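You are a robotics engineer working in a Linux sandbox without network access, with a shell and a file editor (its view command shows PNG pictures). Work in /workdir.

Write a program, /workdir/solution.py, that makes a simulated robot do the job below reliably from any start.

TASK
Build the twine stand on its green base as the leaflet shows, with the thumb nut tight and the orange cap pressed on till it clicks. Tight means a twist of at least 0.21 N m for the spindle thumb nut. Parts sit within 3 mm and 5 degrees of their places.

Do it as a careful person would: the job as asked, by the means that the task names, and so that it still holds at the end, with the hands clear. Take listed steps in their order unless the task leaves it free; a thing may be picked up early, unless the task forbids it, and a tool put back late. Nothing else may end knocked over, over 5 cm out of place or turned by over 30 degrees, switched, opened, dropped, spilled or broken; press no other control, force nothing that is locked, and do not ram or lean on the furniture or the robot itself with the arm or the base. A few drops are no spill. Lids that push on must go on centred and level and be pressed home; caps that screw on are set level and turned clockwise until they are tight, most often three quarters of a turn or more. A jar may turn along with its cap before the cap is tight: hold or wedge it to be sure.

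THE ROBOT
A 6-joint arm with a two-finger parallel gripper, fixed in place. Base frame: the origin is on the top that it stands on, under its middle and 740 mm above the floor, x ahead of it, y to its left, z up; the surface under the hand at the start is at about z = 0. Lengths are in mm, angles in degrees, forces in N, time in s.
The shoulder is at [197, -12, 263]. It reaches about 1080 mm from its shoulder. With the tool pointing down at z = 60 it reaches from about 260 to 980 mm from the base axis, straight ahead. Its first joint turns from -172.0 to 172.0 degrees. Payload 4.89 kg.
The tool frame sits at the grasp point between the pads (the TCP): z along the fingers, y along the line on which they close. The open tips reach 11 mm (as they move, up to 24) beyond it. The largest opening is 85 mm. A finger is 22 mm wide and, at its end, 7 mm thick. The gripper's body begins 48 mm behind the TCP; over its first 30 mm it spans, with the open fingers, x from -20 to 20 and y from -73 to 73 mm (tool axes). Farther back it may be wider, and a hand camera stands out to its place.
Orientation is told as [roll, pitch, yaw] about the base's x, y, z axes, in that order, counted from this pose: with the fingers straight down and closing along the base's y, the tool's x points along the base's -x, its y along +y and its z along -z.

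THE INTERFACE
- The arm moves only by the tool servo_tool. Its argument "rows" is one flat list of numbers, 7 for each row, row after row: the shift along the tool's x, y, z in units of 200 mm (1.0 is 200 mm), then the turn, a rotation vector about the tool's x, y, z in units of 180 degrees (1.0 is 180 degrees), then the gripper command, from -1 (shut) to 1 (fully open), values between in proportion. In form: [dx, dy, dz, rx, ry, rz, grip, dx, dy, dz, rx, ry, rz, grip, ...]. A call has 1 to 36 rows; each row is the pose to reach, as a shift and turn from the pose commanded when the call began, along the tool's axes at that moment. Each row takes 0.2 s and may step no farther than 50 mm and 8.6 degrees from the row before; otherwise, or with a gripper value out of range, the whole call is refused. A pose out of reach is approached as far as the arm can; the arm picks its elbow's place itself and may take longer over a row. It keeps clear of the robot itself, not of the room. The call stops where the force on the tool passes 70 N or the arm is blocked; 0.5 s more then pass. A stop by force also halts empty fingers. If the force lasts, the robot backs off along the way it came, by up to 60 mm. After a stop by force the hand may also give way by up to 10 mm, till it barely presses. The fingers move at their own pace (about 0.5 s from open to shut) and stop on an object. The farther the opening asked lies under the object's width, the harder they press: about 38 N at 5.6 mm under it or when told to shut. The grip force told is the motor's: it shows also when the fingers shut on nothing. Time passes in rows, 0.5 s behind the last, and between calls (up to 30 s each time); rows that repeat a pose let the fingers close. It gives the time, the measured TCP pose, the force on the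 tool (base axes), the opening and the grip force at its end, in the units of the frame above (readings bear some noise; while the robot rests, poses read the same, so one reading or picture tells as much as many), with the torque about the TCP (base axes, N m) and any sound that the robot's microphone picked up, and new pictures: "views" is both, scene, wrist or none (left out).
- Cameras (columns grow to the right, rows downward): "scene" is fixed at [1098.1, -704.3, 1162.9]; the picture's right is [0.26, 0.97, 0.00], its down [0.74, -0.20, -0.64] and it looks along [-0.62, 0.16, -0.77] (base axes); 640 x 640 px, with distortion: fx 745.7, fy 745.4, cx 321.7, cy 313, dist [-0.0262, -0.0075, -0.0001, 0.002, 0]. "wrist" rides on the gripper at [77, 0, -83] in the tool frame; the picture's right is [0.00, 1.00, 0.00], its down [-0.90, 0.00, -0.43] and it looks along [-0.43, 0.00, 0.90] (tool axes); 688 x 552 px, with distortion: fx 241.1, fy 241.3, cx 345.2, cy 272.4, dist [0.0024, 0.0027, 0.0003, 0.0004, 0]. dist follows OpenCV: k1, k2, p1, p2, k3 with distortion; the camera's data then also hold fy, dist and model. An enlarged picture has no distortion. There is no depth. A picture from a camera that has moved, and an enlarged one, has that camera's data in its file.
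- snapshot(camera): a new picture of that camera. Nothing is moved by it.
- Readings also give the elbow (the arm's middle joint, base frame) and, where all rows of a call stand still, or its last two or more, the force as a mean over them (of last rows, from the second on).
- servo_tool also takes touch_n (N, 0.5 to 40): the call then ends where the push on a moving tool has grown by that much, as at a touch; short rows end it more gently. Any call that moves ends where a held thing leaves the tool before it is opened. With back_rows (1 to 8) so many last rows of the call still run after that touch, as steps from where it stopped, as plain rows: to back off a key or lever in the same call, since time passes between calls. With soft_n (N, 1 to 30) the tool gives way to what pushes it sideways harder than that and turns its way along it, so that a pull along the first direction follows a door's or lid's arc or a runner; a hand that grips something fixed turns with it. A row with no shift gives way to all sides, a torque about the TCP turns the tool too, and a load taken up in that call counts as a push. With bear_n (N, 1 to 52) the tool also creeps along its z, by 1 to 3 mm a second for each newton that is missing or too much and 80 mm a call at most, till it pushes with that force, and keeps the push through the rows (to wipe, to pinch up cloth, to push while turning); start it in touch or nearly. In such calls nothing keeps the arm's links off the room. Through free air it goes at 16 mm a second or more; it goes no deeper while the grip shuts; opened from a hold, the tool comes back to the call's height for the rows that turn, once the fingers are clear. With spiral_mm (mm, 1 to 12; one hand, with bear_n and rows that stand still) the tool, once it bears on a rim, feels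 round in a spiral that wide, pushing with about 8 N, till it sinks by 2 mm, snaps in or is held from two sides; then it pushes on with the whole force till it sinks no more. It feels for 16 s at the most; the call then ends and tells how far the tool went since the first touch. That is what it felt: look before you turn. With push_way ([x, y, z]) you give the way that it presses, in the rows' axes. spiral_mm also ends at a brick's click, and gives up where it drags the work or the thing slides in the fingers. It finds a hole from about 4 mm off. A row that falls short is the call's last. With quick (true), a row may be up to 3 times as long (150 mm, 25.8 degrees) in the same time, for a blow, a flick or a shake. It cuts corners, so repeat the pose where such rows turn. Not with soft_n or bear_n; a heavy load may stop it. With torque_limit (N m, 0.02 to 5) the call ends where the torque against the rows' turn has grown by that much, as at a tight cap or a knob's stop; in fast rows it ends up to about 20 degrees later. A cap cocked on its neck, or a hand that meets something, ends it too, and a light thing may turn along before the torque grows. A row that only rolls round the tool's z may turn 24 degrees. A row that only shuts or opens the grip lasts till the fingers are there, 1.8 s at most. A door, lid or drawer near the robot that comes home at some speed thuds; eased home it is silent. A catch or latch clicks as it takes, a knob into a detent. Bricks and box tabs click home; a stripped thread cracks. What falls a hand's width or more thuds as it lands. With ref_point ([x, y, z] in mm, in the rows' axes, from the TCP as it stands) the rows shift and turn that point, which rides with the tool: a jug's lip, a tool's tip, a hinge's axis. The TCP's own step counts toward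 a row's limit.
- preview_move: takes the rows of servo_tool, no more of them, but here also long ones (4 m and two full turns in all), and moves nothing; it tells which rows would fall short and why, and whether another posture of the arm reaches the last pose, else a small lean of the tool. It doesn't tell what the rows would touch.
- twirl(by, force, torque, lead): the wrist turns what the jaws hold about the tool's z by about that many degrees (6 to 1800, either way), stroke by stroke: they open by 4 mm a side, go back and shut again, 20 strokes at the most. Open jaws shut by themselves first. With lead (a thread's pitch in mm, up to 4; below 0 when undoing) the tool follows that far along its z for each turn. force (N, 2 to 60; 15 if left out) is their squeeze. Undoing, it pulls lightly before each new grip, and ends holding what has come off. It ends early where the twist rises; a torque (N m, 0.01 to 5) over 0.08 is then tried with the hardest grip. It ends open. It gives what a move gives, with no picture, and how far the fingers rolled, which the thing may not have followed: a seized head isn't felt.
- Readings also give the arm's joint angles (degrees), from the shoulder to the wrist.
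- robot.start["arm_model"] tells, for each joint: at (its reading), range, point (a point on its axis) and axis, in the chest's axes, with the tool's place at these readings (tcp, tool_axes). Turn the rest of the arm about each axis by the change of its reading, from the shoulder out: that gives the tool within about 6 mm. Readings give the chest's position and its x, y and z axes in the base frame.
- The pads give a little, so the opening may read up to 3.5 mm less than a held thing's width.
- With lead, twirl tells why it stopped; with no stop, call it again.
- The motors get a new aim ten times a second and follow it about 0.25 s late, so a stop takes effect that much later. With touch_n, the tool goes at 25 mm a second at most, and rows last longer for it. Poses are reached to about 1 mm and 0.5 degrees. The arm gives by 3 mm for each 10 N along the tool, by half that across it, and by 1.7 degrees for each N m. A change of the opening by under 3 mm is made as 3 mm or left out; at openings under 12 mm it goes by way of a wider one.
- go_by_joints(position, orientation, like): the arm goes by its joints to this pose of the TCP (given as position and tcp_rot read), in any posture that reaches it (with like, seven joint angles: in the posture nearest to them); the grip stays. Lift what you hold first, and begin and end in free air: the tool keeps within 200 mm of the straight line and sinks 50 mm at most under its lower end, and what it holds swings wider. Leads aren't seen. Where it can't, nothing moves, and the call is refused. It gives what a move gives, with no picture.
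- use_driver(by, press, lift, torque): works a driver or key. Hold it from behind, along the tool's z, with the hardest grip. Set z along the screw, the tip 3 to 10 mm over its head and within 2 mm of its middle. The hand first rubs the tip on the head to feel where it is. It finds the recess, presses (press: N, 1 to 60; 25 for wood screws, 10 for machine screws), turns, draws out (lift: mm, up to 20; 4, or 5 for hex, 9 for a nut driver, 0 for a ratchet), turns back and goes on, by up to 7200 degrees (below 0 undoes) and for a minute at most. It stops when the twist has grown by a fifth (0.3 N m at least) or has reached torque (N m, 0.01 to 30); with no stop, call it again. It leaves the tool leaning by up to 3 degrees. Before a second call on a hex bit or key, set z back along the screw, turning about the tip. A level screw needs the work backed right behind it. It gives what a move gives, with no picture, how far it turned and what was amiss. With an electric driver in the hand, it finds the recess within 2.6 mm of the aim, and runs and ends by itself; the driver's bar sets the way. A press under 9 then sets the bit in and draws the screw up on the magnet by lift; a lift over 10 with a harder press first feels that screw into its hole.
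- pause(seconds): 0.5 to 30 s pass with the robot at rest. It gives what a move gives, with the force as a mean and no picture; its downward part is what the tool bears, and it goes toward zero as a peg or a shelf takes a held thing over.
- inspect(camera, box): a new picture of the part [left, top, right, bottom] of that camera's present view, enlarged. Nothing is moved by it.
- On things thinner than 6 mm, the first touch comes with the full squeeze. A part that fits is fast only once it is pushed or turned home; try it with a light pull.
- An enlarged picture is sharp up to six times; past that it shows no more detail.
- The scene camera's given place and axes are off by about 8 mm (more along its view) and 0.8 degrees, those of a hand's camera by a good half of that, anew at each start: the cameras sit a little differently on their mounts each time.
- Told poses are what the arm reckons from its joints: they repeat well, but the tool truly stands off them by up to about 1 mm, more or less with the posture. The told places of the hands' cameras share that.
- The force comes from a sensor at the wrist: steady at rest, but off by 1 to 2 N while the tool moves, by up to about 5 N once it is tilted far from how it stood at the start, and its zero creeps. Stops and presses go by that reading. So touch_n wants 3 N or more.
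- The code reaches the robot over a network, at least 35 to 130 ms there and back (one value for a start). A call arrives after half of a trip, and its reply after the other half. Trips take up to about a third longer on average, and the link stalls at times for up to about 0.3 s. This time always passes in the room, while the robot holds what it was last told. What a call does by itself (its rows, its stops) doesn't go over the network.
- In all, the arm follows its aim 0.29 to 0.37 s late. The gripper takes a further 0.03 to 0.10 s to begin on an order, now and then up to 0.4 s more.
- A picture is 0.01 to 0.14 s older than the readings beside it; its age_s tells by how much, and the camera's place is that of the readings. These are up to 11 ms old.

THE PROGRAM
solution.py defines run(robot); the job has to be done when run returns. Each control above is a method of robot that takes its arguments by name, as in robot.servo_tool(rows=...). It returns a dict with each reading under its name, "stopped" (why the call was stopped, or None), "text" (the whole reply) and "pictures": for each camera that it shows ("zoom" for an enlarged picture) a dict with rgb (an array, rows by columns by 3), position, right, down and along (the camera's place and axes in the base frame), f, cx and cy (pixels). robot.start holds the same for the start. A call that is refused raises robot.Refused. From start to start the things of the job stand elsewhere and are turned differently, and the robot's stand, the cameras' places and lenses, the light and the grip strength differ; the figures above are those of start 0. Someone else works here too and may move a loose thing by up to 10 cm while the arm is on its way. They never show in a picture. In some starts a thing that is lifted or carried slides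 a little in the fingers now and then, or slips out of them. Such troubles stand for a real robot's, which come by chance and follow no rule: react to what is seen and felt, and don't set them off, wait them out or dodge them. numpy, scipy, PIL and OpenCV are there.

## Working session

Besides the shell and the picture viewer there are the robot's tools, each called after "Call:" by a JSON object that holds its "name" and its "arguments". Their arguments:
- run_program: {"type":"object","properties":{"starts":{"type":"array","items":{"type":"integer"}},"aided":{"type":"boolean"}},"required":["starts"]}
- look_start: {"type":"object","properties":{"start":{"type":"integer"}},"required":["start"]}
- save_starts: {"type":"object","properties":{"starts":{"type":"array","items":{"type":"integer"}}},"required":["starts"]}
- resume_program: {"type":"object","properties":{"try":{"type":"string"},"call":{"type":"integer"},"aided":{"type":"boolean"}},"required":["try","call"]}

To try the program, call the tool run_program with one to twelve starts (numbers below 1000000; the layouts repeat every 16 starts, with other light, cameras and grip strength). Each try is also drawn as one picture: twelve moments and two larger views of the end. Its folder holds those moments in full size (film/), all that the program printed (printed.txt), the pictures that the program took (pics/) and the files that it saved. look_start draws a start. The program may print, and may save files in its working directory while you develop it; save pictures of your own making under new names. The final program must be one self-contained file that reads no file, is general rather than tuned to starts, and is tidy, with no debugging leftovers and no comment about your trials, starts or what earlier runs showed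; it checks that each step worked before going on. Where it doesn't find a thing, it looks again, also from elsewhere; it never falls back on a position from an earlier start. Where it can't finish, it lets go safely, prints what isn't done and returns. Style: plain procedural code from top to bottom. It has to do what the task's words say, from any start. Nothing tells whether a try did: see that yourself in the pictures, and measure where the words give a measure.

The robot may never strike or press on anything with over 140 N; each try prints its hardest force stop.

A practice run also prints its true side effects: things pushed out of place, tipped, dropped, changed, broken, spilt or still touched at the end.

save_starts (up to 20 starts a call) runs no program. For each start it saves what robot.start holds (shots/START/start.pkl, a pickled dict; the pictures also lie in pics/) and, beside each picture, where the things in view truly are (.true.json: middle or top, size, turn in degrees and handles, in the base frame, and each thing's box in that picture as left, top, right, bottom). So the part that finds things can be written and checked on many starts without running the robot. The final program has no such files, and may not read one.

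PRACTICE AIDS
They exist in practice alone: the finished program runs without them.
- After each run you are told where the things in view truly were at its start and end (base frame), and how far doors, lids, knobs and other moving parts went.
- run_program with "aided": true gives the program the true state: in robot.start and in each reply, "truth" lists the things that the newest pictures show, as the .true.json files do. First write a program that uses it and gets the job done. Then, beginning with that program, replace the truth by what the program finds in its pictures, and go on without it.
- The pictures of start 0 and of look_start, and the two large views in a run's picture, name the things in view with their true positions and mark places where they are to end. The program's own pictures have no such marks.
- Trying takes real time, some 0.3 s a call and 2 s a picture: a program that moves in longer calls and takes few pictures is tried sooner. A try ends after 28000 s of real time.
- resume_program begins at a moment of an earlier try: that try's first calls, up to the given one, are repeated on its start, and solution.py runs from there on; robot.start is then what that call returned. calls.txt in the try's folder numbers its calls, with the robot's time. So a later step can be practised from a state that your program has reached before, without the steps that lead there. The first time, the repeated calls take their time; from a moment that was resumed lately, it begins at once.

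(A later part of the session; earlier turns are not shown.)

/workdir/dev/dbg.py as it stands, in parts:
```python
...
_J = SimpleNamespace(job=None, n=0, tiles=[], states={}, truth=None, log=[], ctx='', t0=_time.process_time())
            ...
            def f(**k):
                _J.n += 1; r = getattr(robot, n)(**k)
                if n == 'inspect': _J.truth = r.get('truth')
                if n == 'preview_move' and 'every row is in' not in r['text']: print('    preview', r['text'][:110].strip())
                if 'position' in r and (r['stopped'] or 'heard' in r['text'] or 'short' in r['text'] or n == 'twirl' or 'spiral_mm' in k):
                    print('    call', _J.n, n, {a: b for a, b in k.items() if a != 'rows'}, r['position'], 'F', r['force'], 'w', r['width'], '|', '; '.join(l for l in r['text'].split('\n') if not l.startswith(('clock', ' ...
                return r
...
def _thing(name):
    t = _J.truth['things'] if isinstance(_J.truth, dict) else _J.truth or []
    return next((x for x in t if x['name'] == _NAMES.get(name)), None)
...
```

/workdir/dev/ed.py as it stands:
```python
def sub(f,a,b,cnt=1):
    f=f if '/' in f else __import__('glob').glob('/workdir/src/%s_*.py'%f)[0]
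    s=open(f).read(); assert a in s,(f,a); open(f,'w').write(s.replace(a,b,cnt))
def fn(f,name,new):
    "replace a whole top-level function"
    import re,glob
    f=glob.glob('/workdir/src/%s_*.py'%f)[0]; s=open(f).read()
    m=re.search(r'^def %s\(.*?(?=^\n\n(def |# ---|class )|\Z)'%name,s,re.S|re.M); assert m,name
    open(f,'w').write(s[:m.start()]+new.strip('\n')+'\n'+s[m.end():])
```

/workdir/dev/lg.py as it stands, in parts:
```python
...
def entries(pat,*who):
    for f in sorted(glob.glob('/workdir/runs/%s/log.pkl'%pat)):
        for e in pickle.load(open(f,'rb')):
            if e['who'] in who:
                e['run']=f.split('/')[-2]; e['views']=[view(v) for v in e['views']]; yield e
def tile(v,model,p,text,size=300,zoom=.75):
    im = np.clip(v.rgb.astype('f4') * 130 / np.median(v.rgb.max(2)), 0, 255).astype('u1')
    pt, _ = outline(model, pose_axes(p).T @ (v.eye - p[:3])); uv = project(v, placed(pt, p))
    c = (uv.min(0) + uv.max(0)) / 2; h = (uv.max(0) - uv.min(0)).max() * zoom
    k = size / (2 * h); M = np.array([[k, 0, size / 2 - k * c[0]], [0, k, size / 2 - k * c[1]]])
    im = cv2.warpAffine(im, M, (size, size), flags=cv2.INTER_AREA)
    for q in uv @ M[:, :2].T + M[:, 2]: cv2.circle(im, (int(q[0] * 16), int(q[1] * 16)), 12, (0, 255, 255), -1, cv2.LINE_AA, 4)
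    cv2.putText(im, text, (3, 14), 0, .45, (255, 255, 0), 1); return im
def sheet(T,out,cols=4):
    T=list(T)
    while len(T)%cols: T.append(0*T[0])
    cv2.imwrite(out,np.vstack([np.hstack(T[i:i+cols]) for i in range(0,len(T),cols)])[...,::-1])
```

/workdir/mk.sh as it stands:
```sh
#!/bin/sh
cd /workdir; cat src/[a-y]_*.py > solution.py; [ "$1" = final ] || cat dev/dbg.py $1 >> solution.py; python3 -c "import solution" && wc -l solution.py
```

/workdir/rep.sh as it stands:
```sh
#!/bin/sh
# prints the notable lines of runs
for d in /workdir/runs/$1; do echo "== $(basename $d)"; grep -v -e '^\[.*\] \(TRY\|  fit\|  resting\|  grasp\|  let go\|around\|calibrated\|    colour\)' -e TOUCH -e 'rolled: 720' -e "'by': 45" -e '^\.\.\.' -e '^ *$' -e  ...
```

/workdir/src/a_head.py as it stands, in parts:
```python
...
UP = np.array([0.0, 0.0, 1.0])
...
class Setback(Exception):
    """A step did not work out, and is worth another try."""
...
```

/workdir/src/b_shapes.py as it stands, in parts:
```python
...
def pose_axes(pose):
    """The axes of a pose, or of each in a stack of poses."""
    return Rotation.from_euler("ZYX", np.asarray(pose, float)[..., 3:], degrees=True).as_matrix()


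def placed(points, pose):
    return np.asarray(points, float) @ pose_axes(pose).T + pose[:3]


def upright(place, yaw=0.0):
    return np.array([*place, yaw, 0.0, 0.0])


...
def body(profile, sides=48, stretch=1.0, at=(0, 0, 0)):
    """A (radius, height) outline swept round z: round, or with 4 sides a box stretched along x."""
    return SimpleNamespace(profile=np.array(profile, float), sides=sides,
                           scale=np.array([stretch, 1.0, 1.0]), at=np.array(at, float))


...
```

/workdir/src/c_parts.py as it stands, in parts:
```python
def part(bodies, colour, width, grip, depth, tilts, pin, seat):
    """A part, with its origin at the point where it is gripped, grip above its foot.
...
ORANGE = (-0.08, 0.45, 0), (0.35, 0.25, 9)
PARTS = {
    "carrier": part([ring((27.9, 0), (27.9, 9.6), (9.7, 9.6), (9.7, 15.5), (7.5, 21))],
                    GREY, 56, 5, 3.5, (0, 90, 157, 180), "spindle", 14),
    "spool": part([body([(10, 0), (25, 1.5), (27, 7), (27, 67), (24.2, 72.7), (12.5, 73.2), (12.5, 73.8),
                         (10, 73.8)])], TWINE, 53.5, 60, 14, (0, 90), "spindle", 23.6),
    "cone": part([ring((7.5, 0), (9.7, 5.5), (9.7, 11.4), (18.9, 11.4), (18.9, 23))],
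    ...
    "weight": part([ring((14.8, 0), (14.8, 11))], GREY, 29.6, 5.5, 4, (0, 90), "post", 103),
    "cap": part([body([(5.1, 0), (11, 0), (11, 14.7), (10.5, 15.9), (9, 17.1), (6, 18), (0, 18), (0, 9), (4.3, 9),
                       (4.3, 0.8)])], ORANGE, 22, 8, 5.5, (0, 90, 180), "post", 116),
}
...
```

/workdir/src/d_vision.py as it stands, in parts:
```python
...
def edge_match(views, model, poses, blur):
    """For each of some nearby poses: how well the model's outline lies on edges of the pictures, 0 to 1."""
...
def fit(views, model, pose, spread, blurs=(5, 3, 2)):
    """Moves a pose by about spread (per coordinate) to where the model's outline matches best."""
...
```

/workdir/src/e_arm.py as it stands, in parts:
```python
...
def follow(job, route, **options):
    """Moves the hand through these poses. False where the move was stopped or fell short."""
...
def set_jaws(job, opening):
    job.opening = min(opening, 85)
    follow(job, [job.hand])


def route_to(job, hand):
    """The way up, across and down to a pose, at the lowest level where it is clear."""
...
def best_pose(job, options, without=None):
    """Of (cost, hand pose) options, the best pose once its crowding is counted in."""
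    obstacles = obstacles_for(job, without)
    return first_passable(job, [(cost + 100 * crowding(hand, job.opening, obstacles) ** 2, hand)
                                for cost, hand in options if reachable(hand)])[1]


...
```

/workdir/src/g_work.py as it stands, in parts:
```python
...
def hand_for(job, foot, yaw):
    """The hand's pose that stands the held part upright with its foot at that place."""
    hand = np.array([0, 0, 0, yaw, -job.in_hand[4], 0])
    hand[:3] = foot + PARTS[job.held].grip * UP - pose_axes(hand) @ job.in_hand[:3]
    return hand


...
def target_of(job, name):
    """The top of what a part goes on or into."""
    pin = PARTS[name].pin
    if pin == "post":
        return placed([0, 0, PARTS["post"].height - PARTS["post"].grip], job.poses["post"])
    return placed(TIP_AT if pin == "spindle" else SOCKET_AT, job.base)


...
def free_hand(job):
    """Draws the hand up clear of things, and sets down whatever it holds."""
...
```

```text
truly, at the start (base frame, mm): spool carrier middle [917.0, -279.0, 11.0], turned -27.0 degrees; twine spool middle [897.0, -107.0, 37.0], turned -159.0 degrees; centring cone middle [677.0, -91.0, 12.0], turned 63.0 degrees; square guide post middle [817.0, -341.0, 61.0], turned 157.0 degrees; guide pulley middle [588.0, -48.0, 7.0], turned 169.0 degrees; drag weight middle [491.0, -241.0, 6.0], turned 61.0 degrees; spindle thumb nut middle [513.0, -36.0, 8.0], turned -108.0 degrees; post cap middle [650.0, -344.0, 9.0], turned -123.0 degrees
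truly, at the end (base frame, mm): spool carrier middle [704.0, -187.0, 24.0], turned -26.0 degrees; twine spool middle [704.0, -187.0, 61.0], turned 111.0 degrees; centring cone middle [704.0, -187.0, 98.0], turned 61.0 degrees; square guide post middle [602.0, -188.0, 69.0], turned 90.0 degrees; guide pulley middle [603.0, -187.0, 96.0], turned -132.0 degrees; drag weight middle [602.0, -188.0, 109.0], turned 136.0 degrees; spindle thumb nut middle [704.0, -188.0, 118.0], turned -86.0 degrees; post cap middle [602.0, -188.0, 124.0], turned 162.0 degrees; medium round battery middle [382.0, -223.0, 25.0], turned -155.0 degrees; drilled beech block middle [771.0, -321.0, 13.0], turned 157.0 degrees; medium round battery middle [382.0, -298.0, 25.0], turned -130.0 degrees; large round battery middle [316.0, -188.0, 31.0], turned 130.0 degrees; twine stand leaflet middle [668.0, -506.0, 133.0], turned 180.0 degrees; large round battery middle [316.0, -263.0, 31.0], turned 155.0 degrees; large round battery middle [316.0, -338.0, 31.0], turned -180.0 degrees
                                                                                                                                                                                                                                                                                                                                                                                                                                                                                                                                                                                                                                                                                                                                                                                                                                                                                                                                                                                                                                                                                                                                                                                                                                                                                                                                                                               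                                                                                                                                                                                                                                                                                                                                                                                                                                                                                                                                                                                                                                                                                                                                                                                                                                                                                                                                                                                                                                                                                                                                                                                                  
cpu 126 calls 384

start 111: the program ran to its end; ended at 776 s after 382 calls; force stops 0; side effects: none; picture: runs/025_start111/film.png
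truly, at the start (base frame, mm): spool carrier middle [617.0, -14.0, 11.0], turned 34.0 degrees; twine spool middle [761.0, -263.0, 37.0], turned -66.0 degrees; centring cone middle [379.0, -105.0, 12.0], turned 176.0 degrees; square guide post middle [585.0, -322.0, 61.0], turned 179.0 degrees; guide pulley middle [673.0, -295.0, 7.0], turned -58.0 degrees; drag weight middle [495.0, -70.0, 6.0], turned -105.0 degrees; spindle thumb nut middle [339.0, -398.0, 8.0], turned -159.0 degrees; post cap middle [720.0, -100.0, 9.0], turned -15.0 degrees
truly, at the end (base frame, mm): spool carrier middle [653.0, -188.0, 25.0], turned -25.0 degrees; twine spool middle [654.0, -188.0, 61.0], turned 23.0 degrees; centring cone middle [653.0, -188.0, 99.0], turned 132.0 degrees; square guide post middle [551.0, -187.0, 69.0], turned 90.0 degrees; guide pulley middle [551.0, -188.0, 96.0], turned -104.0 degrees; drag weight middle [551.0, -188.0, 109.0], turned 150.0 degrees; spindle thumb nut middle [653.0, -187.0, 118.0], turned -88.0 degrees; post cap middle [551.0, -187.0, 124.0], turned -60.0 degrees; drilled beech block middle [535.0, -321.0, 13.0], turned 179.0 degrees; medium round battery middle [331.0, -222.0, 25.0], turned -155.0 degrees; medium round battery middle [331.0, -297.0, 25.0], turned -130.0 degrees; twine stand leaflet middle [652.0, -472.0, 133.0], turned -180.0 degrees; large round battery middle [265.0, -187.0, 31.0], turned 130.0 degrees; large round battery middle [265.0, -262.0, 31.0], turned 155.0 degrees; large round battery middle [265.0, -337.0, 31.0], turned -180.0 degrees
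                                                                                                                                                                                                                                                                                                                                                                                                                                                                                                                                                                                                                                                                                                                                                                                                                                                                                                                                                                                                                                                                                                                                                                                                                                                                                                                                                                                                                                                                                                                                                                                                                                                                                                                                                                                                                                                                                                                                                                                                                                                                                                                                                                                                                                                                                                                                                                                                                                                                                                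                                                                                 
cpu 134 calls 382
```

```bash
cd /workdir; ./rep.sh '025_*' 190 16 | grep -v "snap" | grep -v "^cpu" | grep -v "stand is built"
```

```text
== 025_start100
== 025_start101
[82 130s] SLID carrier [ 0.17 0. -16.4 0. 0. 0. ] -> [ 0.17 -0. -21.49 0. 0. 0. ] | true-est [-0.5 0.3 0.8] tilt 0
 call 247 {'bear_n': 5, 'spiral_mm': 4, [599.0, -188.1, 90.3] F [13.0, 3.3, 2.8] w 12.0 | the tool went since the first touch: [-2.3, -0.8, 0.1]
== 025_start102
[232 546s] leaning post 1:0.51 1:0.51 1:0.50 2:0.49 1:0.51 0:0.47 0:0.47 1:0.38
[351 730s] SLID cap [ -0.31 0. -18.8 0. 0. 0. ] -> [ 1.57 0. -21.21 0. 1.18 0. ] | true-est [-2.6 -0.3 2.3] tilt 0
 call 357 {'bear_n': 5, 'spiral_mm': 4, [599.9, -187.6, 143.3] F [0.6, 0.4, 5.6] w 21.6 | the tool went since the first touch: [-0.5, -0.8, 0.0]
== 025_start103
the spool is no longer where it was
== 025_start104
the nut is no longer where it was
 call 327 {} [456.9, -183.6, 59.8] F [1.1, 0.2, 0.6] w 19.2 | stopped in row 6: the held thing left the tool
the weight slipped out of the fingers
[388 771s] SLID cap [ 0.26 0. -19. 0. 0. 0. ] -> [ 1.88 0. -20.84 0. 4.36 0. ] | true-est [-1.9 0.6 2.2] tilt 0
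== 025_start105
 call 81 {} [839.6, -280.0, 175.5] F [0.3, -0.4, 0.1] w 46.0 | stopped in row 5: the held thing left the tool
the carrier slipped out of the fingers
the spool is no longer where it was
[281 615s] SLID post [ 0.23 -0. -12.6 0. 0. 0. ] -> [ 1.45 -0. -12.6 0. -1.54 0. ] | true-est [-0.8 -0.6 -0.1] tilt 0
[392 764s] SLID cap [ -0.11 -0. -18.7 0. 0. 0. ] -> [ 1.6 0. -20.43 0. -0.33 0. ] | true-est [-1.4 0.2 2.4] tilt 0
== 025_start106
[204 350s] leaning nut 0:0.61 0:0.61 0:0.61 0:0.60 0:0.61 0:0.61 0:0.61 1:0.61
the nut is no longer where it was
[232 416s] SLID nut [ -0.03 -0. -19.3 0. 0. 0. ] -> [ -0.08 -0. -23.71 0. -2.42 0. ] | true-est [-1.5 0.2 -0.2] tilt 2
[359 776s] SLID weight [ 6.28 0. -22.36 0. -35. 0. ] -> [ 8.21 -0. -24.09 0. -41.05 0. ] | true-est [-0.2 -0. -0. ] tilt 4
[397 828s] SLID cap [ -0.27 -0. -18.7 0. 0. 0. ] -> [ 1.43 0. -20.54 0. 6.77 0. ] | true-est [-2.3 0.8 2. ] tilt 1
== 025_start107
 call 247 {'bear_n': 5, 'spiral_mm': 4, [899.3, -214.1, 90.1] F [-3.6, 12.0, 4.6] w 12.0 | the tool went since the first touch: [2.3, -2.0, -0.2]
== 025_start108
 call 113 {} [729.4, -50.7, 100.6] F [-0.1, -0.2, -0.6] w 43.6 | stopped in row 6: the held thing left the tool
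the spool slipped out of the fingers
 call 137 {} [723.1, -76.9, 215.3] F [0.2, -1.0, -0.2] w 43.6 | heard: thud; stopped in row 6: the held thing left the tool
the spool slipped out of the fingers
 call 323 {} [577.4, -135.3, 175.3] F [0.2, -0.2, 0.0] w 24.4 | heard: thud; stopped in row 8: the held thing left the tool
the pulley slipped out of the fingers
[426 846s] SLID cap [ -0.04 0. -18. 0. 0. 0. ] -> [ 2.46 0. -21.27 0. 7.26 0. ] | true-est [-2.3 0.2 3.1] tilt 0
 call 432 {'bear_n': 5, 'spiral_mm': 4, [598.0, -183.7, 143.2] F [-0.3, -1.2, 2.7] w 21.6 | the tool went since the first touch: [-0.3, 1.0, -5.6]; stopped in row 2: it sank and bears again,
== 025_start109
 call 138 {} [813.3, -100.4, 101.0] F [-0.2, 0.6, -0.4] w 43.5 | stopped in row 6: the held thing left the tool
the spool slipped out of the fingers
the cone is no longer where it was
[296 660s] leaning post 2:0.50 1:0.52 1:0.45 1:0.47 3:0.39 2:0.38 2:0.51 1:0.36
== 025_start110
[349 710s] SLID cap [ -0.3 0. -19.1 0. 0. 0. ] -> [ -0.3 0. -19.77 0. -2.53 0. ] | true-est [-0.5 0.3 0.2] tilt 1
== 025_start111
```

```bash
cd /workdir && cat > /tmp/a.py <<'E'
exec(open('/workdir/dev/lg.py').read())
T=[]
for e in entries('025_start10[2458]','check_grip'):
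    if e['name']!='cap': continue
    item=PARTS['cap']; v=e['views'][0]
    tr=(np.array(e['truth']['centre'])-e['hand'][:3])@pose_axes(e['hand'])-item.middle
    r0=fit([v], item.model, np.r_[tr,0,0,0], [0.3, 0.3, 0, 0, 0, 0], (4, 2.5))
    r1=fit([v], item.model, np.r_[tr,0,0,0], [4, 0.3, 4, 0, 5, 0], (6,4, 2.5))
    print(e['run'],e['n'],tr,r0,r1)
    if len(T)<8 and (not T or last!=e['run']): T+= [tile(v,item.model,r0[0],'%.2f'%r0[1],330),tile(v,item.model,r1[0],'%.2f'%r1[1],330)]
    last=e['run']
sheet(T,'pics/s.png',4)
E
python3 /tmp/a.py
```

```text
025_start102 348 [ -1.18  -0.31 -19.2 ] (array([  0.08,  -0.04, -19.2 ,   0.  ,   0.  ,   0.  ]), 0.6618147798571696) (array([  1.23,  -0.05, -20.58,   0.  ,   0.97,   0.  ]), 0.6940808134349736)
025_start102 351 [ -0.97  -0.27 -18.9 ] (array([ -0.02,   0.09, -18.9 ,   0.  ,   0.  ,   0.  ]), 0.6334419386122947) (array([  1.49,   0.1 , -21.11,   0.  ,   0.49,   0.  ]), 0.7056707202949833)
025_start102 353 [ -0.5   -0.45 -18.8 ] (array([ -0.1 ,  -0.28, -18.8 ,   0.  ,   0.  ,   0.  ]), 0.6420891247668316) (array([  1.67,  -0.28, -21.29,   0.  ,   2.89,   0.  ]), 0.7062536881720012)
025_start104 385 [ -0.48  -0.15 -19.  ] (array([  0.27,   0.19, -19.  ,   0.  ,   0.  ,   0.  ]), 0.7328473279434445) (array([  0.4 ,   0.19, -19.15,   0.  ,  -0.37,   0.  ]), 0.7338823620536971)
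025_start104 388 [  0.04   0.55 -18.6 ] (array([ -0.09,   0.33, -18.6 ,   0.  ,   0.  ,   0.  ]), 0.5980748740337174) (array([  1.92,   0.33, -20.87,   0.  ,   3.12,   0.  ]), 0.702172604917423)
025_start104 390 [  0.16   0.04 -18.87] (array([  0.49,  -0.34, -18.87,   0.  ,   0.  ,   0.  ]), 0.6879423482692466) (array([  1.66,  -0.34, -20.4 ,   0.  ,   2.68,   0.  ]), 0.7102659533974617)
025_start105 389 [ -0.61  -0.08 -18.3 ] (array([ -0.41,  -0.05, -18.3 ,   0.  ,   0.  ,   0.  ]), 0.6668011697422437) (array([  0.22,  -0.1 , -19.19,   0.  ,  -3.71,   0.  ]), 0.687985688667356)
025_start105 392 [  0.15   0.19 -18.  ] (array([ -0.13,   0.33, -18.  ,   0.  ,   0.  ,   0.  ]), 0.6005203361606332) (array([  1.52,   0.33, -20.36,   0.  ,  -2.33,   0.  ]), 0.6892326537404097)
025_start105 394 [  0.01  -0.36 -18.  ] (array([ -0.45,  -0.45, -18.  ,   0.  ,   0.  ,   0.  ]), 0.6284923533582917) (array([  0.92,  -0.49, -19.99,   0.  ,  -1.99,   0.  ]), 0.7029634955857996)
025_start108 423 [  0.11   0.52 -18.1 ] (array([  0.02,   0.33, -18.1 ,   0.  ,   0.  ,   0.  ]), 0.6563240486577969) (array([  1.41,   0.32, -19.87,   0.  ,   2.55,   0.  ]), 0.726877281665382)
025_start108 426 [  0.24   0.18 -18.2 ] (array([  0.29,   0.27, -18.2 ,   0.  ,   0.  ,   0.  ]), 0.6373389307745089) (array([  1.45,   0.33, -19.81,   0.  ,  -2.03,   0.  ]), 0.6792718548579648)
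025_start108 428 [  0.07  -0.42 -18.16] (array([ -0.1 ,  -0.12, -18.16,   0.  ,   0.  ,   0.  ]), 0.671352507448274) (array([  1.89,   0.32, -20.63,   0.  ,   3.81,   0.  ]), 0.7161277856114588)
```

View /workdir/pics/s.png

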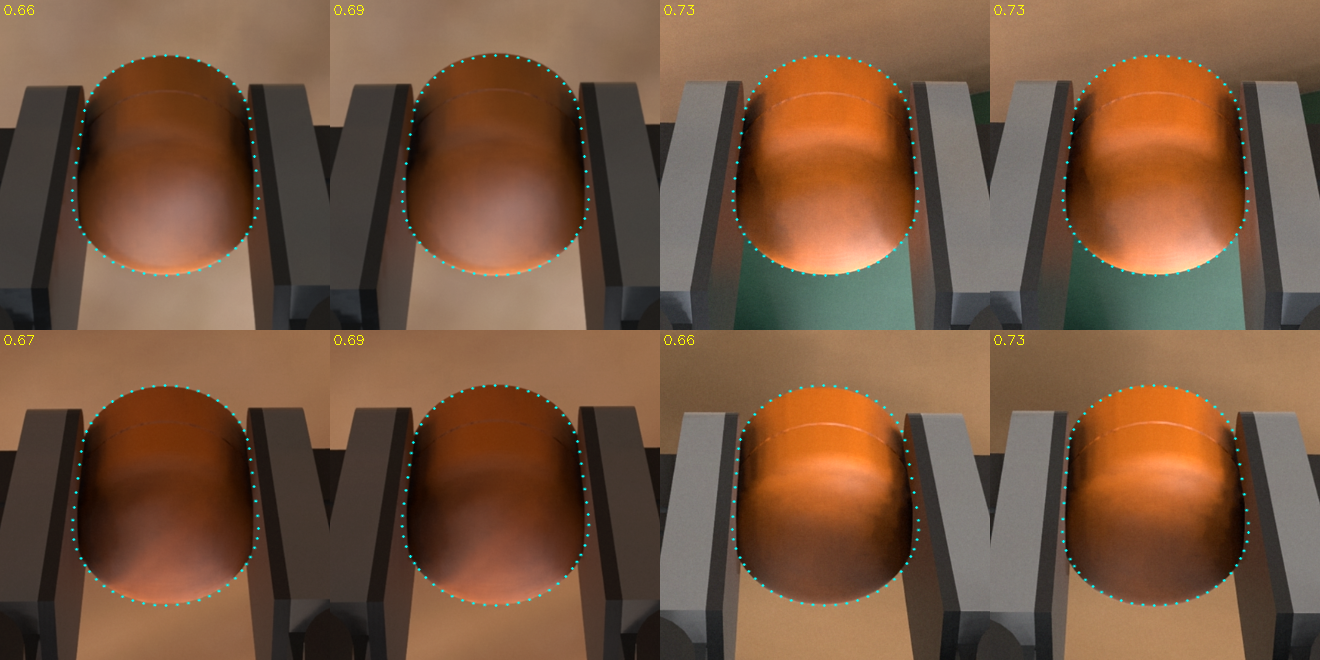

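```bash
cd /workdir && cat > /tmp/a.py <<'E'
exec(open('/workdir/dev/lg.py').read())
D=[]
for e in entries('025_*','check_grip','rest'):
    if e['name']!='cap': continue
    if e['who']=='check_grip':
        tr=(np.array(e['truth']['centre'])-e['hand'][:3])@pose_axes(e['hand'])-PARTS['cap'].middle
        if not D or D[-1][2]!=e['run'] or D[-1][3]!='check_grip': D.append((e['views'],np.r_[0,0,e['pose'][2],0,0,0],e['run'],e['who']))
    else: D.append((e['views'],e['out'][0],e['run'],e['who']))
print(len(D))
def mk(p):
    r0,z1,r2,r3,r4,h=p
    return part([body([(5.1,0),(r0,0),(r0,z1),(r2,15.0),(r3,16.8),(r4,h),(0,h),(0,9),(4.3,9),(4.3,0.8)])],ORANGE,22,8,5.5,(0,90,180),'post',116)
off=np.array([(x,y,0,0,0,0) for x in (0,-.2,.2,-.4,.4,-.6,.6) for y in (0,-.2,.2,-.4,.4)])
def score(p):
    m=mk(p).model
    return np.mean([edge_match(v,m,q+off,2.0).max() for v,q,_,_ in D])
p=np.array([11,12,10.4,9,6,18.]); s=score(p); print(s, np.mean([edge_match(v,PARTS['cap'].model,q+off,2.0).max() for v,q,_,_ in D]))
for step in (.4,.2,.1):
  for rep in range(2):
    for i,k in enumerate((.5,4,1,1,3,.5)):
        for d in (step*k,-step*k):
            q=p.copy(); q[i]+=d
            if q[2]>q[0] or q[1]>14.8: continue
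            t=score(q)
            while t>s:
                p,s=q.copy(),t; q[i]+=d
                if q[2]>q[0] or q[1]>14.8: break
                t=score(q)
  print(step,p,s)
E
time python3 /tmp/a.py
```

```text
24
0.6492244490166599 0.6844805801601055
0.4 [11.2 10.4 10.4  9.   6.  18. ] 0.6565055627796498
0.2 [11.2  9.6 10.6  9.   6.  18. ] 0.6809174086318505
0.1 [11.15 10.   10.6   9.    6.   18.  ] 0.6824892156331828
real	0m14.624s
user	0m14.023s
sys	0m0.632s
```

```bash
cd /workdir && cat > /tmp/a.py <<'E'
exec(open('/workdir/dev/lg.py').read())
T=[]
for e in entries('024_start15','rest'):
    if e['name']=='cap' and e['n'] in (519,): 
        for v in e['views']: T.append(tile(v,PARTS['cap'].model,e['out'][0],'',600,.62))
for e in entries('025_start108','check_grip','height_in_place'):
    if e['name']=='cap' and e['n']==423: T.append(tile(e['views'][0],PARTS['cap'].model,np.array([0,.3,-18.3,0,0,0]),'',600,.62))
    if e['name']=='cap' and e['who']!='check_grip' and len(T)<4: T.append(tile(e['views'][0],PARTS['cap'].model,e['out'][0],'',600,.62))
sheet(T,'pics/s.png',2)
E
python3 /tmp/a.py
```

```text
(no output)
```

View /workdir/pics/s.png

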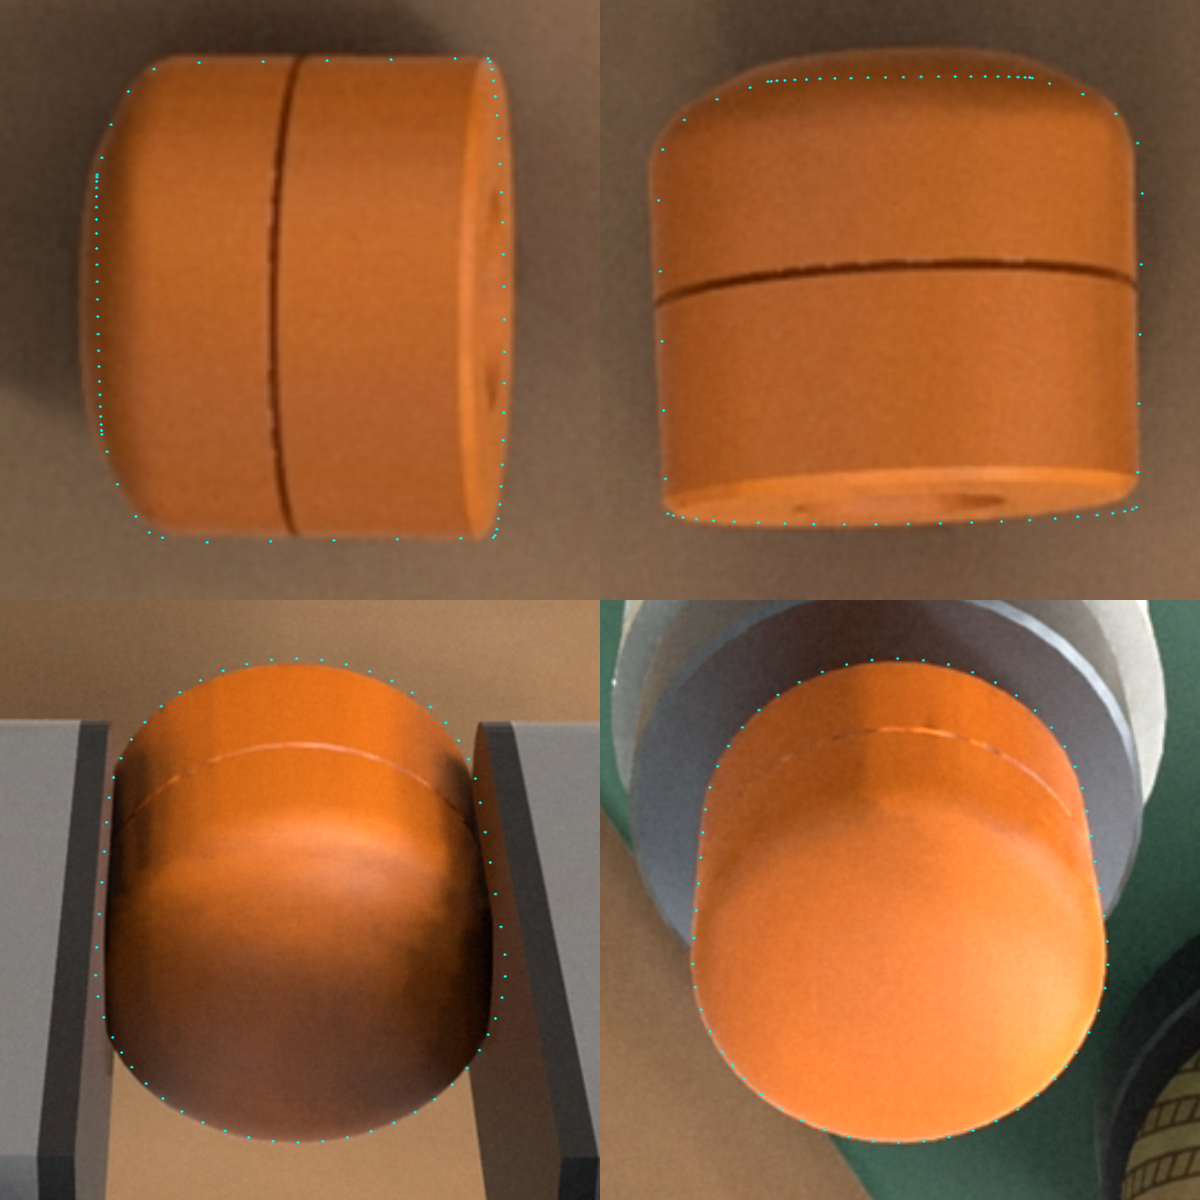

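```bash
cd /workdir && cat > /tmp/a.py <<'E'
exec(open('/workdir/dev/lg.py').read())
import collections
def cg(v,item,ih,trim,g3):
    m=item.model
    if trim and not item.square: m=SimpleNamespace(bodies=m.bodies,edges=m.edges[np.abs(m.edges[:,0,1])<item.width/2-trim])
    pose, match = fit([v], m, ih, [0.3, 0.3, 0, 0, 0.5 * item.square, 0], (4, 2.5))
    for along, turn, g in (0, 0,.05), (0, 5,.05), (4, 5,g3):
        slid, better = fit([v], m, ih, [along, 0.3, 4, 0, turn, 0], (6, 4, 2.5))
        if better > match + g: pose, match = slid, better
    return pose
R=collections.defaultdict(list); seen=set()
for e in entries('025_*','check_grip'):
    item=PARTS[e['name']]
    if not e['truth']: continue
    tr=(np.array(e['truth']['centre'])-e['hand'][:3])@pose_axes(e['hand'])
    ih=e['pose'].copy()
    if e['name']=='cap': ih=np.array([0,0,-18.7,0,0,0])
    elif np.linalg.norm(placed(item.middle,ih)-tr)<1.8 and (e['run'],e['name']) in seen: continue
    elif np.linalg.norm(placed(item.middle,ih)-tr)<1.8 and (e['run'],e['name'],1) not in seen: seen.add((e['run'],e['name'],1)); continue
    seen.add((e['run'],e['name']))
    row=[]
    for trim,g3 in (0,.05),(1,.05),(1,.08):
        p=cg(e['views'][0],item,ih,trim,g3); d=placed(item.middle,p)-tr; row+=[d[0],d[2],p[4]-ih[4]]
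    R[e['name']].append(row)
    if np.abs(row).max()>1.8: print(e['run'],e['n'],e['name'],'was off',(placed(item.middle,ih)-tr)[[0,2]],np.array(row).reshape(3,3).round(1).tolist())
for k,v in R.items(): print(k,len(v),np.sqrt(np.mean(np.square(v),0)))
E
time python3 /tmp/a.py
```

```text
025_start101 352 cap was off [ 0.35 -0.1 ] [[0.5, -0.1, 0.0], [2.1, -1.9, 4.8], [0.6, -0.1, 0.0]]
025_start102 351 cap was off [0.97 0.2 ] [[2.4, -2.1, 0.4], [0.8, 0.2, 0.0], [0.8, 0.2, 0.0]]
025_start102 353 cap was off [0.5 0.1] [[2.2, -2.4, 3.3], [2.0, -2.1, 5.7], [0.2, 0.1, 0.0]]
025_start103 367 cap was off [0.02 0.5 ] [[1.8, -1.0, 0.9], [0.4, 0.5, 0.0], [0.4, 0.5, 0.0]]
025_start104 388 cap was off [-0.04 -0.1 ] [[1.8, -2.2, 3.8], [2.2, -2.4, 8.7], [2.2, -2.4, 8.7]]
025_start105 392 cap was off [-0.15 -0.7 ] [[1.6, -2.6, 0.3], [2.3, -3.4, 8.5], [0.2, -0.7, 0.0]]
025_start106 232 nut was off [1.43 4.59] [[1.5, 0.2, -2.4], [1.5, 0.2, -2.8], [1.5, 0.2, -2.8]]
025_start106 359 weight was off [-1.77  1.76] [[0.2, 0.0, -6.1], [-1.4, 1.8, 0.0], [-1.4, 1.8, 0.0]]
025_start106 397 cap was off [ 0.76 -0.2 ] [[2.1, -2.0, 3.7], [2.3, -2.2, 5.2], [0.6, -0.2, 0.0]]
025_start108 428 cap was off [-0.07 -0.54] [[1.9, -2.5, 4.3], [0.2, -0.5, 0.0], [0.2, -0.5, 0.0]]
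025_start109 415 cap was off [ 0.05 -0.2 ] [[0.3, -0.2, 0.0], [2.1, -2.3, 6.3], [0.3, -0.2, 0.0]]
025_start111 349 cap was off [0.67 0.1 ] [[2.1, -1.9, 4.9], [2.0, -1.7, 6.4], [0.4, 0.1, 0.0]]
carrier 12 [0.75 0.47 0.   0.75 0.47 0.   0.75 0.47 0.  ]
spool 12 [0.58 0.5  0.34 0.59 0.5  0.39 0.59 0.5  0.39]
cone 12 [0.55 0.37 0.   0.56 0.37 0.   0.56 0.37 0.  ]
nut 12 [0.63 0.28 0.7  0.63 0.28 0.8  0.63 0.28 0.8 ]
post 12 [0.75 0.49 0.48 0.75 0.49 0.48 0.75 0.49 0.48]
pulley 12 [0.5  0.41 0.   0.51 0.41 0.   0.51 0.41 0.  ]
weight 12 [0.35 0.27 1.75 0.54 0.58 0.   0.54 0.58 0.  ]
cap 30 [1.2  1.18 1.67 1.18 1.18 3.21 0.71 0.58 1.58]
real	3m20.405s
user	3m23.843s
sys	0m2.139s
```

```bash
cd /workdir && cat > /tmp/a.py <<'E'
exec(open('/workdir/dev/lg.py').read())
def mk(c,r=11,top=((11, 14.7), (10.5, 15.9), (9, 17.1), (6, 18))):
    return part([body([(5.1,0),(r-c,0),(r,c),*top,(0,18),(0,9),(4.3,9),(4.3,0.8)])],ORANGE,22,8,5.5,(0,90,180),'post',116)
M=[mk(0.01),mk(.6),mk(.6,10.9,((10.9,14.5),(10.3,15.9),(8.8,17.1),(5.8,18))),mk(.6,10.8,((10.8,14.5),(10.2,15.9),(8.7,17.1),(5.7,18)))]
G=[[] for m in M]
for e in entries('025_*','check_grip'):
    if e['name']!='cap': continue
    v=e['views'][0]; ih=np.array([0,0,-18.6,0,0,0])
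    for g,item in zip(G,M):
        ms=[fit([v], item.model, ih, [0.3, 0.3, 0, 0, 0, 0], (4, 2.5))[1]]+[fit([v], item.model, ih, [a, 0.3, 4, 0, t, 0], (6, 4, 2.5))[1] for a,t in ((0,0),(0,5),(4,5))]
        g.append([ms[0]]+[m-ms[0] for m in ms[1:]])
for g in G: print(np.mean(g,0).round(3),np.max(g,0).round(3))
E
time python3 /tmp/a.py
```

```text
[0.67 0.01 0.01 0.04] [0.77 0.11 0.12 0.12]
[ 0.69  0.   -0.    0.02] [0.78 0.06 0.06 0.06]
[ 0.7  -0.01 -0.    0.01] [0.77 0.01 0.02 0.03]
[ 0.68 -0.02  0.    0.02] [0.74 0.02 0.03 0.1 ]
real	0m43.116s
user	0m42.651s
sys	0m0.467s
```

```bash
cd /workdir && python3 - <<'E'
exec(open('/workdir/dev/ed.py').read())
sub('c','''    "cap": part([body([(5.1, 0), (11, 0), (11, 14.7), (10.5, 15.9), (9, 17.1), (6, 18), (0, 18), (0, 9), (4.3, 9),
                       (4.3, 0.8)])], ORANGE''','''    "cap": part([body([(5.1, 0), (10.3, 0), (10.9, 0.6), (10.9, 14.5), (10.3, 15.9), (8.8, 17.1), (5.8, 18), (0, 18),
                       (0, 9), (4.3, 9), (4.3, 0.8)])], ORANGE''')
E
for s in 101 107 100 102; do echo == $s; grep -A22 "TRY post" runs/025_start$s/printed.txt | sed -e 's/; the commanded.*//' -e 's/  */ /g' | cut -c1-200 | awk '/TRY pulley/{exit} {print}'; done
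```

```text
== 101
[220 530s] TRY post
[232 545s] resting post [ 711.2 -328.84 70. 347.36 -0.15 -0.63] m 0.58 | true-est [-0.2 0.9 -0. ] tilt 0
[232 545s] grasp post 96 0 [ 711.19 -328.7 82.26 77.36 0.63 -0.15] [ 0. 0. -12.26 0. 0. 0. ] 28
[235 552s] fit pick_up post d [ 0.29 -0.27 0. -0. 0. -0. ] m 0.62 | true-est [-0.5 1.2 -0. ] tilt 0
[240 559s] fit check_grip post d [ 1.17 -0.11 -0. 0. -0.23 0. ] m 0.73 | true-est [-0.5 0.2 0.7] tilt 0
[243 564s] fit check_grip post d [ 0.08 0.06 -0. 0. -0.55 0. ] m 0.69 | true-est [-0.3 -0.4 0.1] tilt 1
 call 246 servo_tool {'touch_n': 5} [601.4, -187.3, 109.6] F [0.5, 0.5, -0.3] w 12.0 | stopped in row 7: TOUCH
 call 247 servo_tool {'bear_n': 5, 'spiral_mm': 4, 'push_way': [-0.010471784116245792, 0.0034904600205918593, 0.9999390773573493]} [599.0, -188.1, 90.3] F [13.0, 3.3, 2.8] w 12.0 | the tool went since
[248 590s] let go post [ 602.76 -187.84 13.97] F [12.6 3.4 2.7] gf 34.4
[257 600s] fit height_in_place post d [ 0.48 -0.24 0.11 0. -0.89 -0.43] m 0.60 | true-est [-0.9 0.1 -0.1] tilt 0
[257 600s] colour post 0.29
== 107
[220 530s] TRY post
[232 546s] resting post [854.88 -66.75 70. 266.87 -0.05 0.01] m 0.58 | true-est [ 0.1 -0.2 -0. ] tilt 0
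[232 546s] grasp post 70 0 [854.88 -66.74 82.26 -93.13 -0.05 0.01] [ 0. 0. -12.26 0. 0. 0. ] 28
[235 553s] fit pick_up post d [-0.12 0.31 0. 0. 0. 0. ] m 0.58 | true-est [ 0.2 -0.6 -0. ] tilt 0
[240 560s] fit check_grip post d [ 0.58 -0.03 0. 0. 0.68 0. ] m 0.66 | true-est [-1. -0.3 0.4] tilt 0
[243 565s] fit check_grip post d [-0.32 -0.36 0. 0. 0.18 0. ] m 0.61 | true-est [-0.1 -0.1 0.5] tilt 0
 call 246 servo_tool {'touch_n': 5} [896.8, -212.5, 109.8] F [1.1, 1.0, -1.9] w 12.0 | stopped in row 8: TOUCH
 call 247 servo_tool {'bear_n': 5, 'spiral_mm': 4, 'push_way': [0.01396218033914527, -0.0017451582382867533, 0.9999010010710563]} [899.3, -214.1, 90.1] F [-3.6, 12.0, 4.6] w 12.0 | the tool went since
[248 591s] let go post [ 898.32 -212.5 13.53] F [-3.4 11.7 4.5] gf 23.4
[257 601s] fit height_in_place post d [-0.03 0.27 0.56 0. 0.4 0.33] m 0.54 | true-est [-0.4 -0.3 -0.6] tilt 0
[257 601s] colour post 0.24
== 100
[218 512s] TRY post
[230 527s] resting post [ 195.39 -695.32 70. 307.33 -0. -0.26] m 0.59 | true-est [-0.4 0.3 -0. ] tilt 0
[230 527s] grasp post 96 0 [ 195.43 -695.29 82.26 -142.67 -0.26 0. ] [ 0. 0. -12.26 0. 0. 0. ] 28
[233 534s] fit pick_up post d [ 0.36 0.3 0. -0. 0. -0. ] m 0.56 | true-est [-0.7 0. -0. ] tilt 0
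[238 540s] fit check_grip post d [ 0.4 -0.04 0. 0. 0.34 0. ] m 0.70 | true-est [-0.7 0.1 0.7] tilt 0
[241 545s] fit check_grip post d [ 0.08 -0.15 0. 0. -0.16 0. ] m 0.71 | true-est [-0.9 -0.7 0.4] tilt 1
[245 553s] let go post [ 223. -488.58 14.7 ] F [ 0.3 -0.2 -0.9] gf 36.6
[254 562s] fit height_in_place post d [-0.15 -0.35 -0.05 -0. -0.37 0.27] m 0.58 | true-est [-0.5 -0.7 0.1] tilt 0
[254 562s] colour post 0.34
== 102
[220 531s] TRY post
[232 546s] leaning post 1:0.51 1:0.51 1:0.50 2:0.49 1:0.51 0:0.47 0:0.47 1:0.38
[232 546s] resting post [ 714.63 -327.38 70. 0.41 -0.28 0.38] m 0.52 | true-est [-0.7 -0.7 -0. ] tilt 0
[232 546s] grasp post 96 1 [ 714.57 -327.46 82.26 90.41 -0.38 -0.28] [ 0. 0. -12.26 0. 0. 0. ] 28
[235 567s] fit pick_up post d [ 0.08 -0.24 0. 0. 0. 0. ] m 0.56 | true-est [-0.8 -0.4 -0. ] tilt 0
[240 574s] fit check_grip post d [ 0.68 -0.34 0. 0. 0.08 0. ] m 0.72 | true-est [-1. -0.5 -0.1] tilt 1
[243 578s] fit check_grip post d [ 0.56 -0.12 0. 0. 0.23 0. ] m 0.69 | true-est [-1.3 0.2 -0.1] tilt 0
[247 586s] let go post [ 603.43 -187.99 14.21] F [ 1. 1.1 -0.5] gf 33.3
[256 596s] fit height_in_place post d [ 0.71 -0.41 -0.14 0. -0.76 -0.08] m 0.57 | true-est [-1.2 0.1 0.1] tilt 0
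[256 596s] colour post 0.30
```

```bash
cd /workdir && cat > dev/drop2.py <<'E'
_dropped = set(); _put_on = put_on
def put_on(job, name):
    if name in _dropped: return _put_on(job, name)
    _dropped.add(name)
    rnd = np.random.default_rng(int(abs(job.lens.f[0]) * 1000) + len(_dropped))
    top = target_of(job, name); yaw = job.hand[3]
    hand = best_pose(job, [(abs(t) / 50, hand_for(job, top + 15 * UP, yaw + t)) for t in range(-180, 180, 30)])
    route = route_to(job, hand); k = int(rnd.integers(len(route) // 4, len(route))) + 1
    follow(job, route[:k])
    job.held = None; job.poses[name] = upright([*placed(job.in_hand[:3], job.hand)[:2], PARTS[name].grip])
    set_jaws(job, PARTS[name].width + 6); job.robot.pause(seconds=3)
    at = job.poses[name]
    free_hand(job)
    _J.truth = job.robot.snapshot(camera='wrist').get('truth'); t = _thing(name)
    print('DROP', name, 'from', ((at[:3] - job.base[:3]) @ pose_axes(job.base)).round()[:2], t and (((np.array(t['centre']) - job.base[:3]) @ pose_axes(job.base)).round(), t['tilt']))
    raise Setback('dropped on purpose')
E
./mk.sh dev/drop2.py
```

```text
1310 solution.py
```

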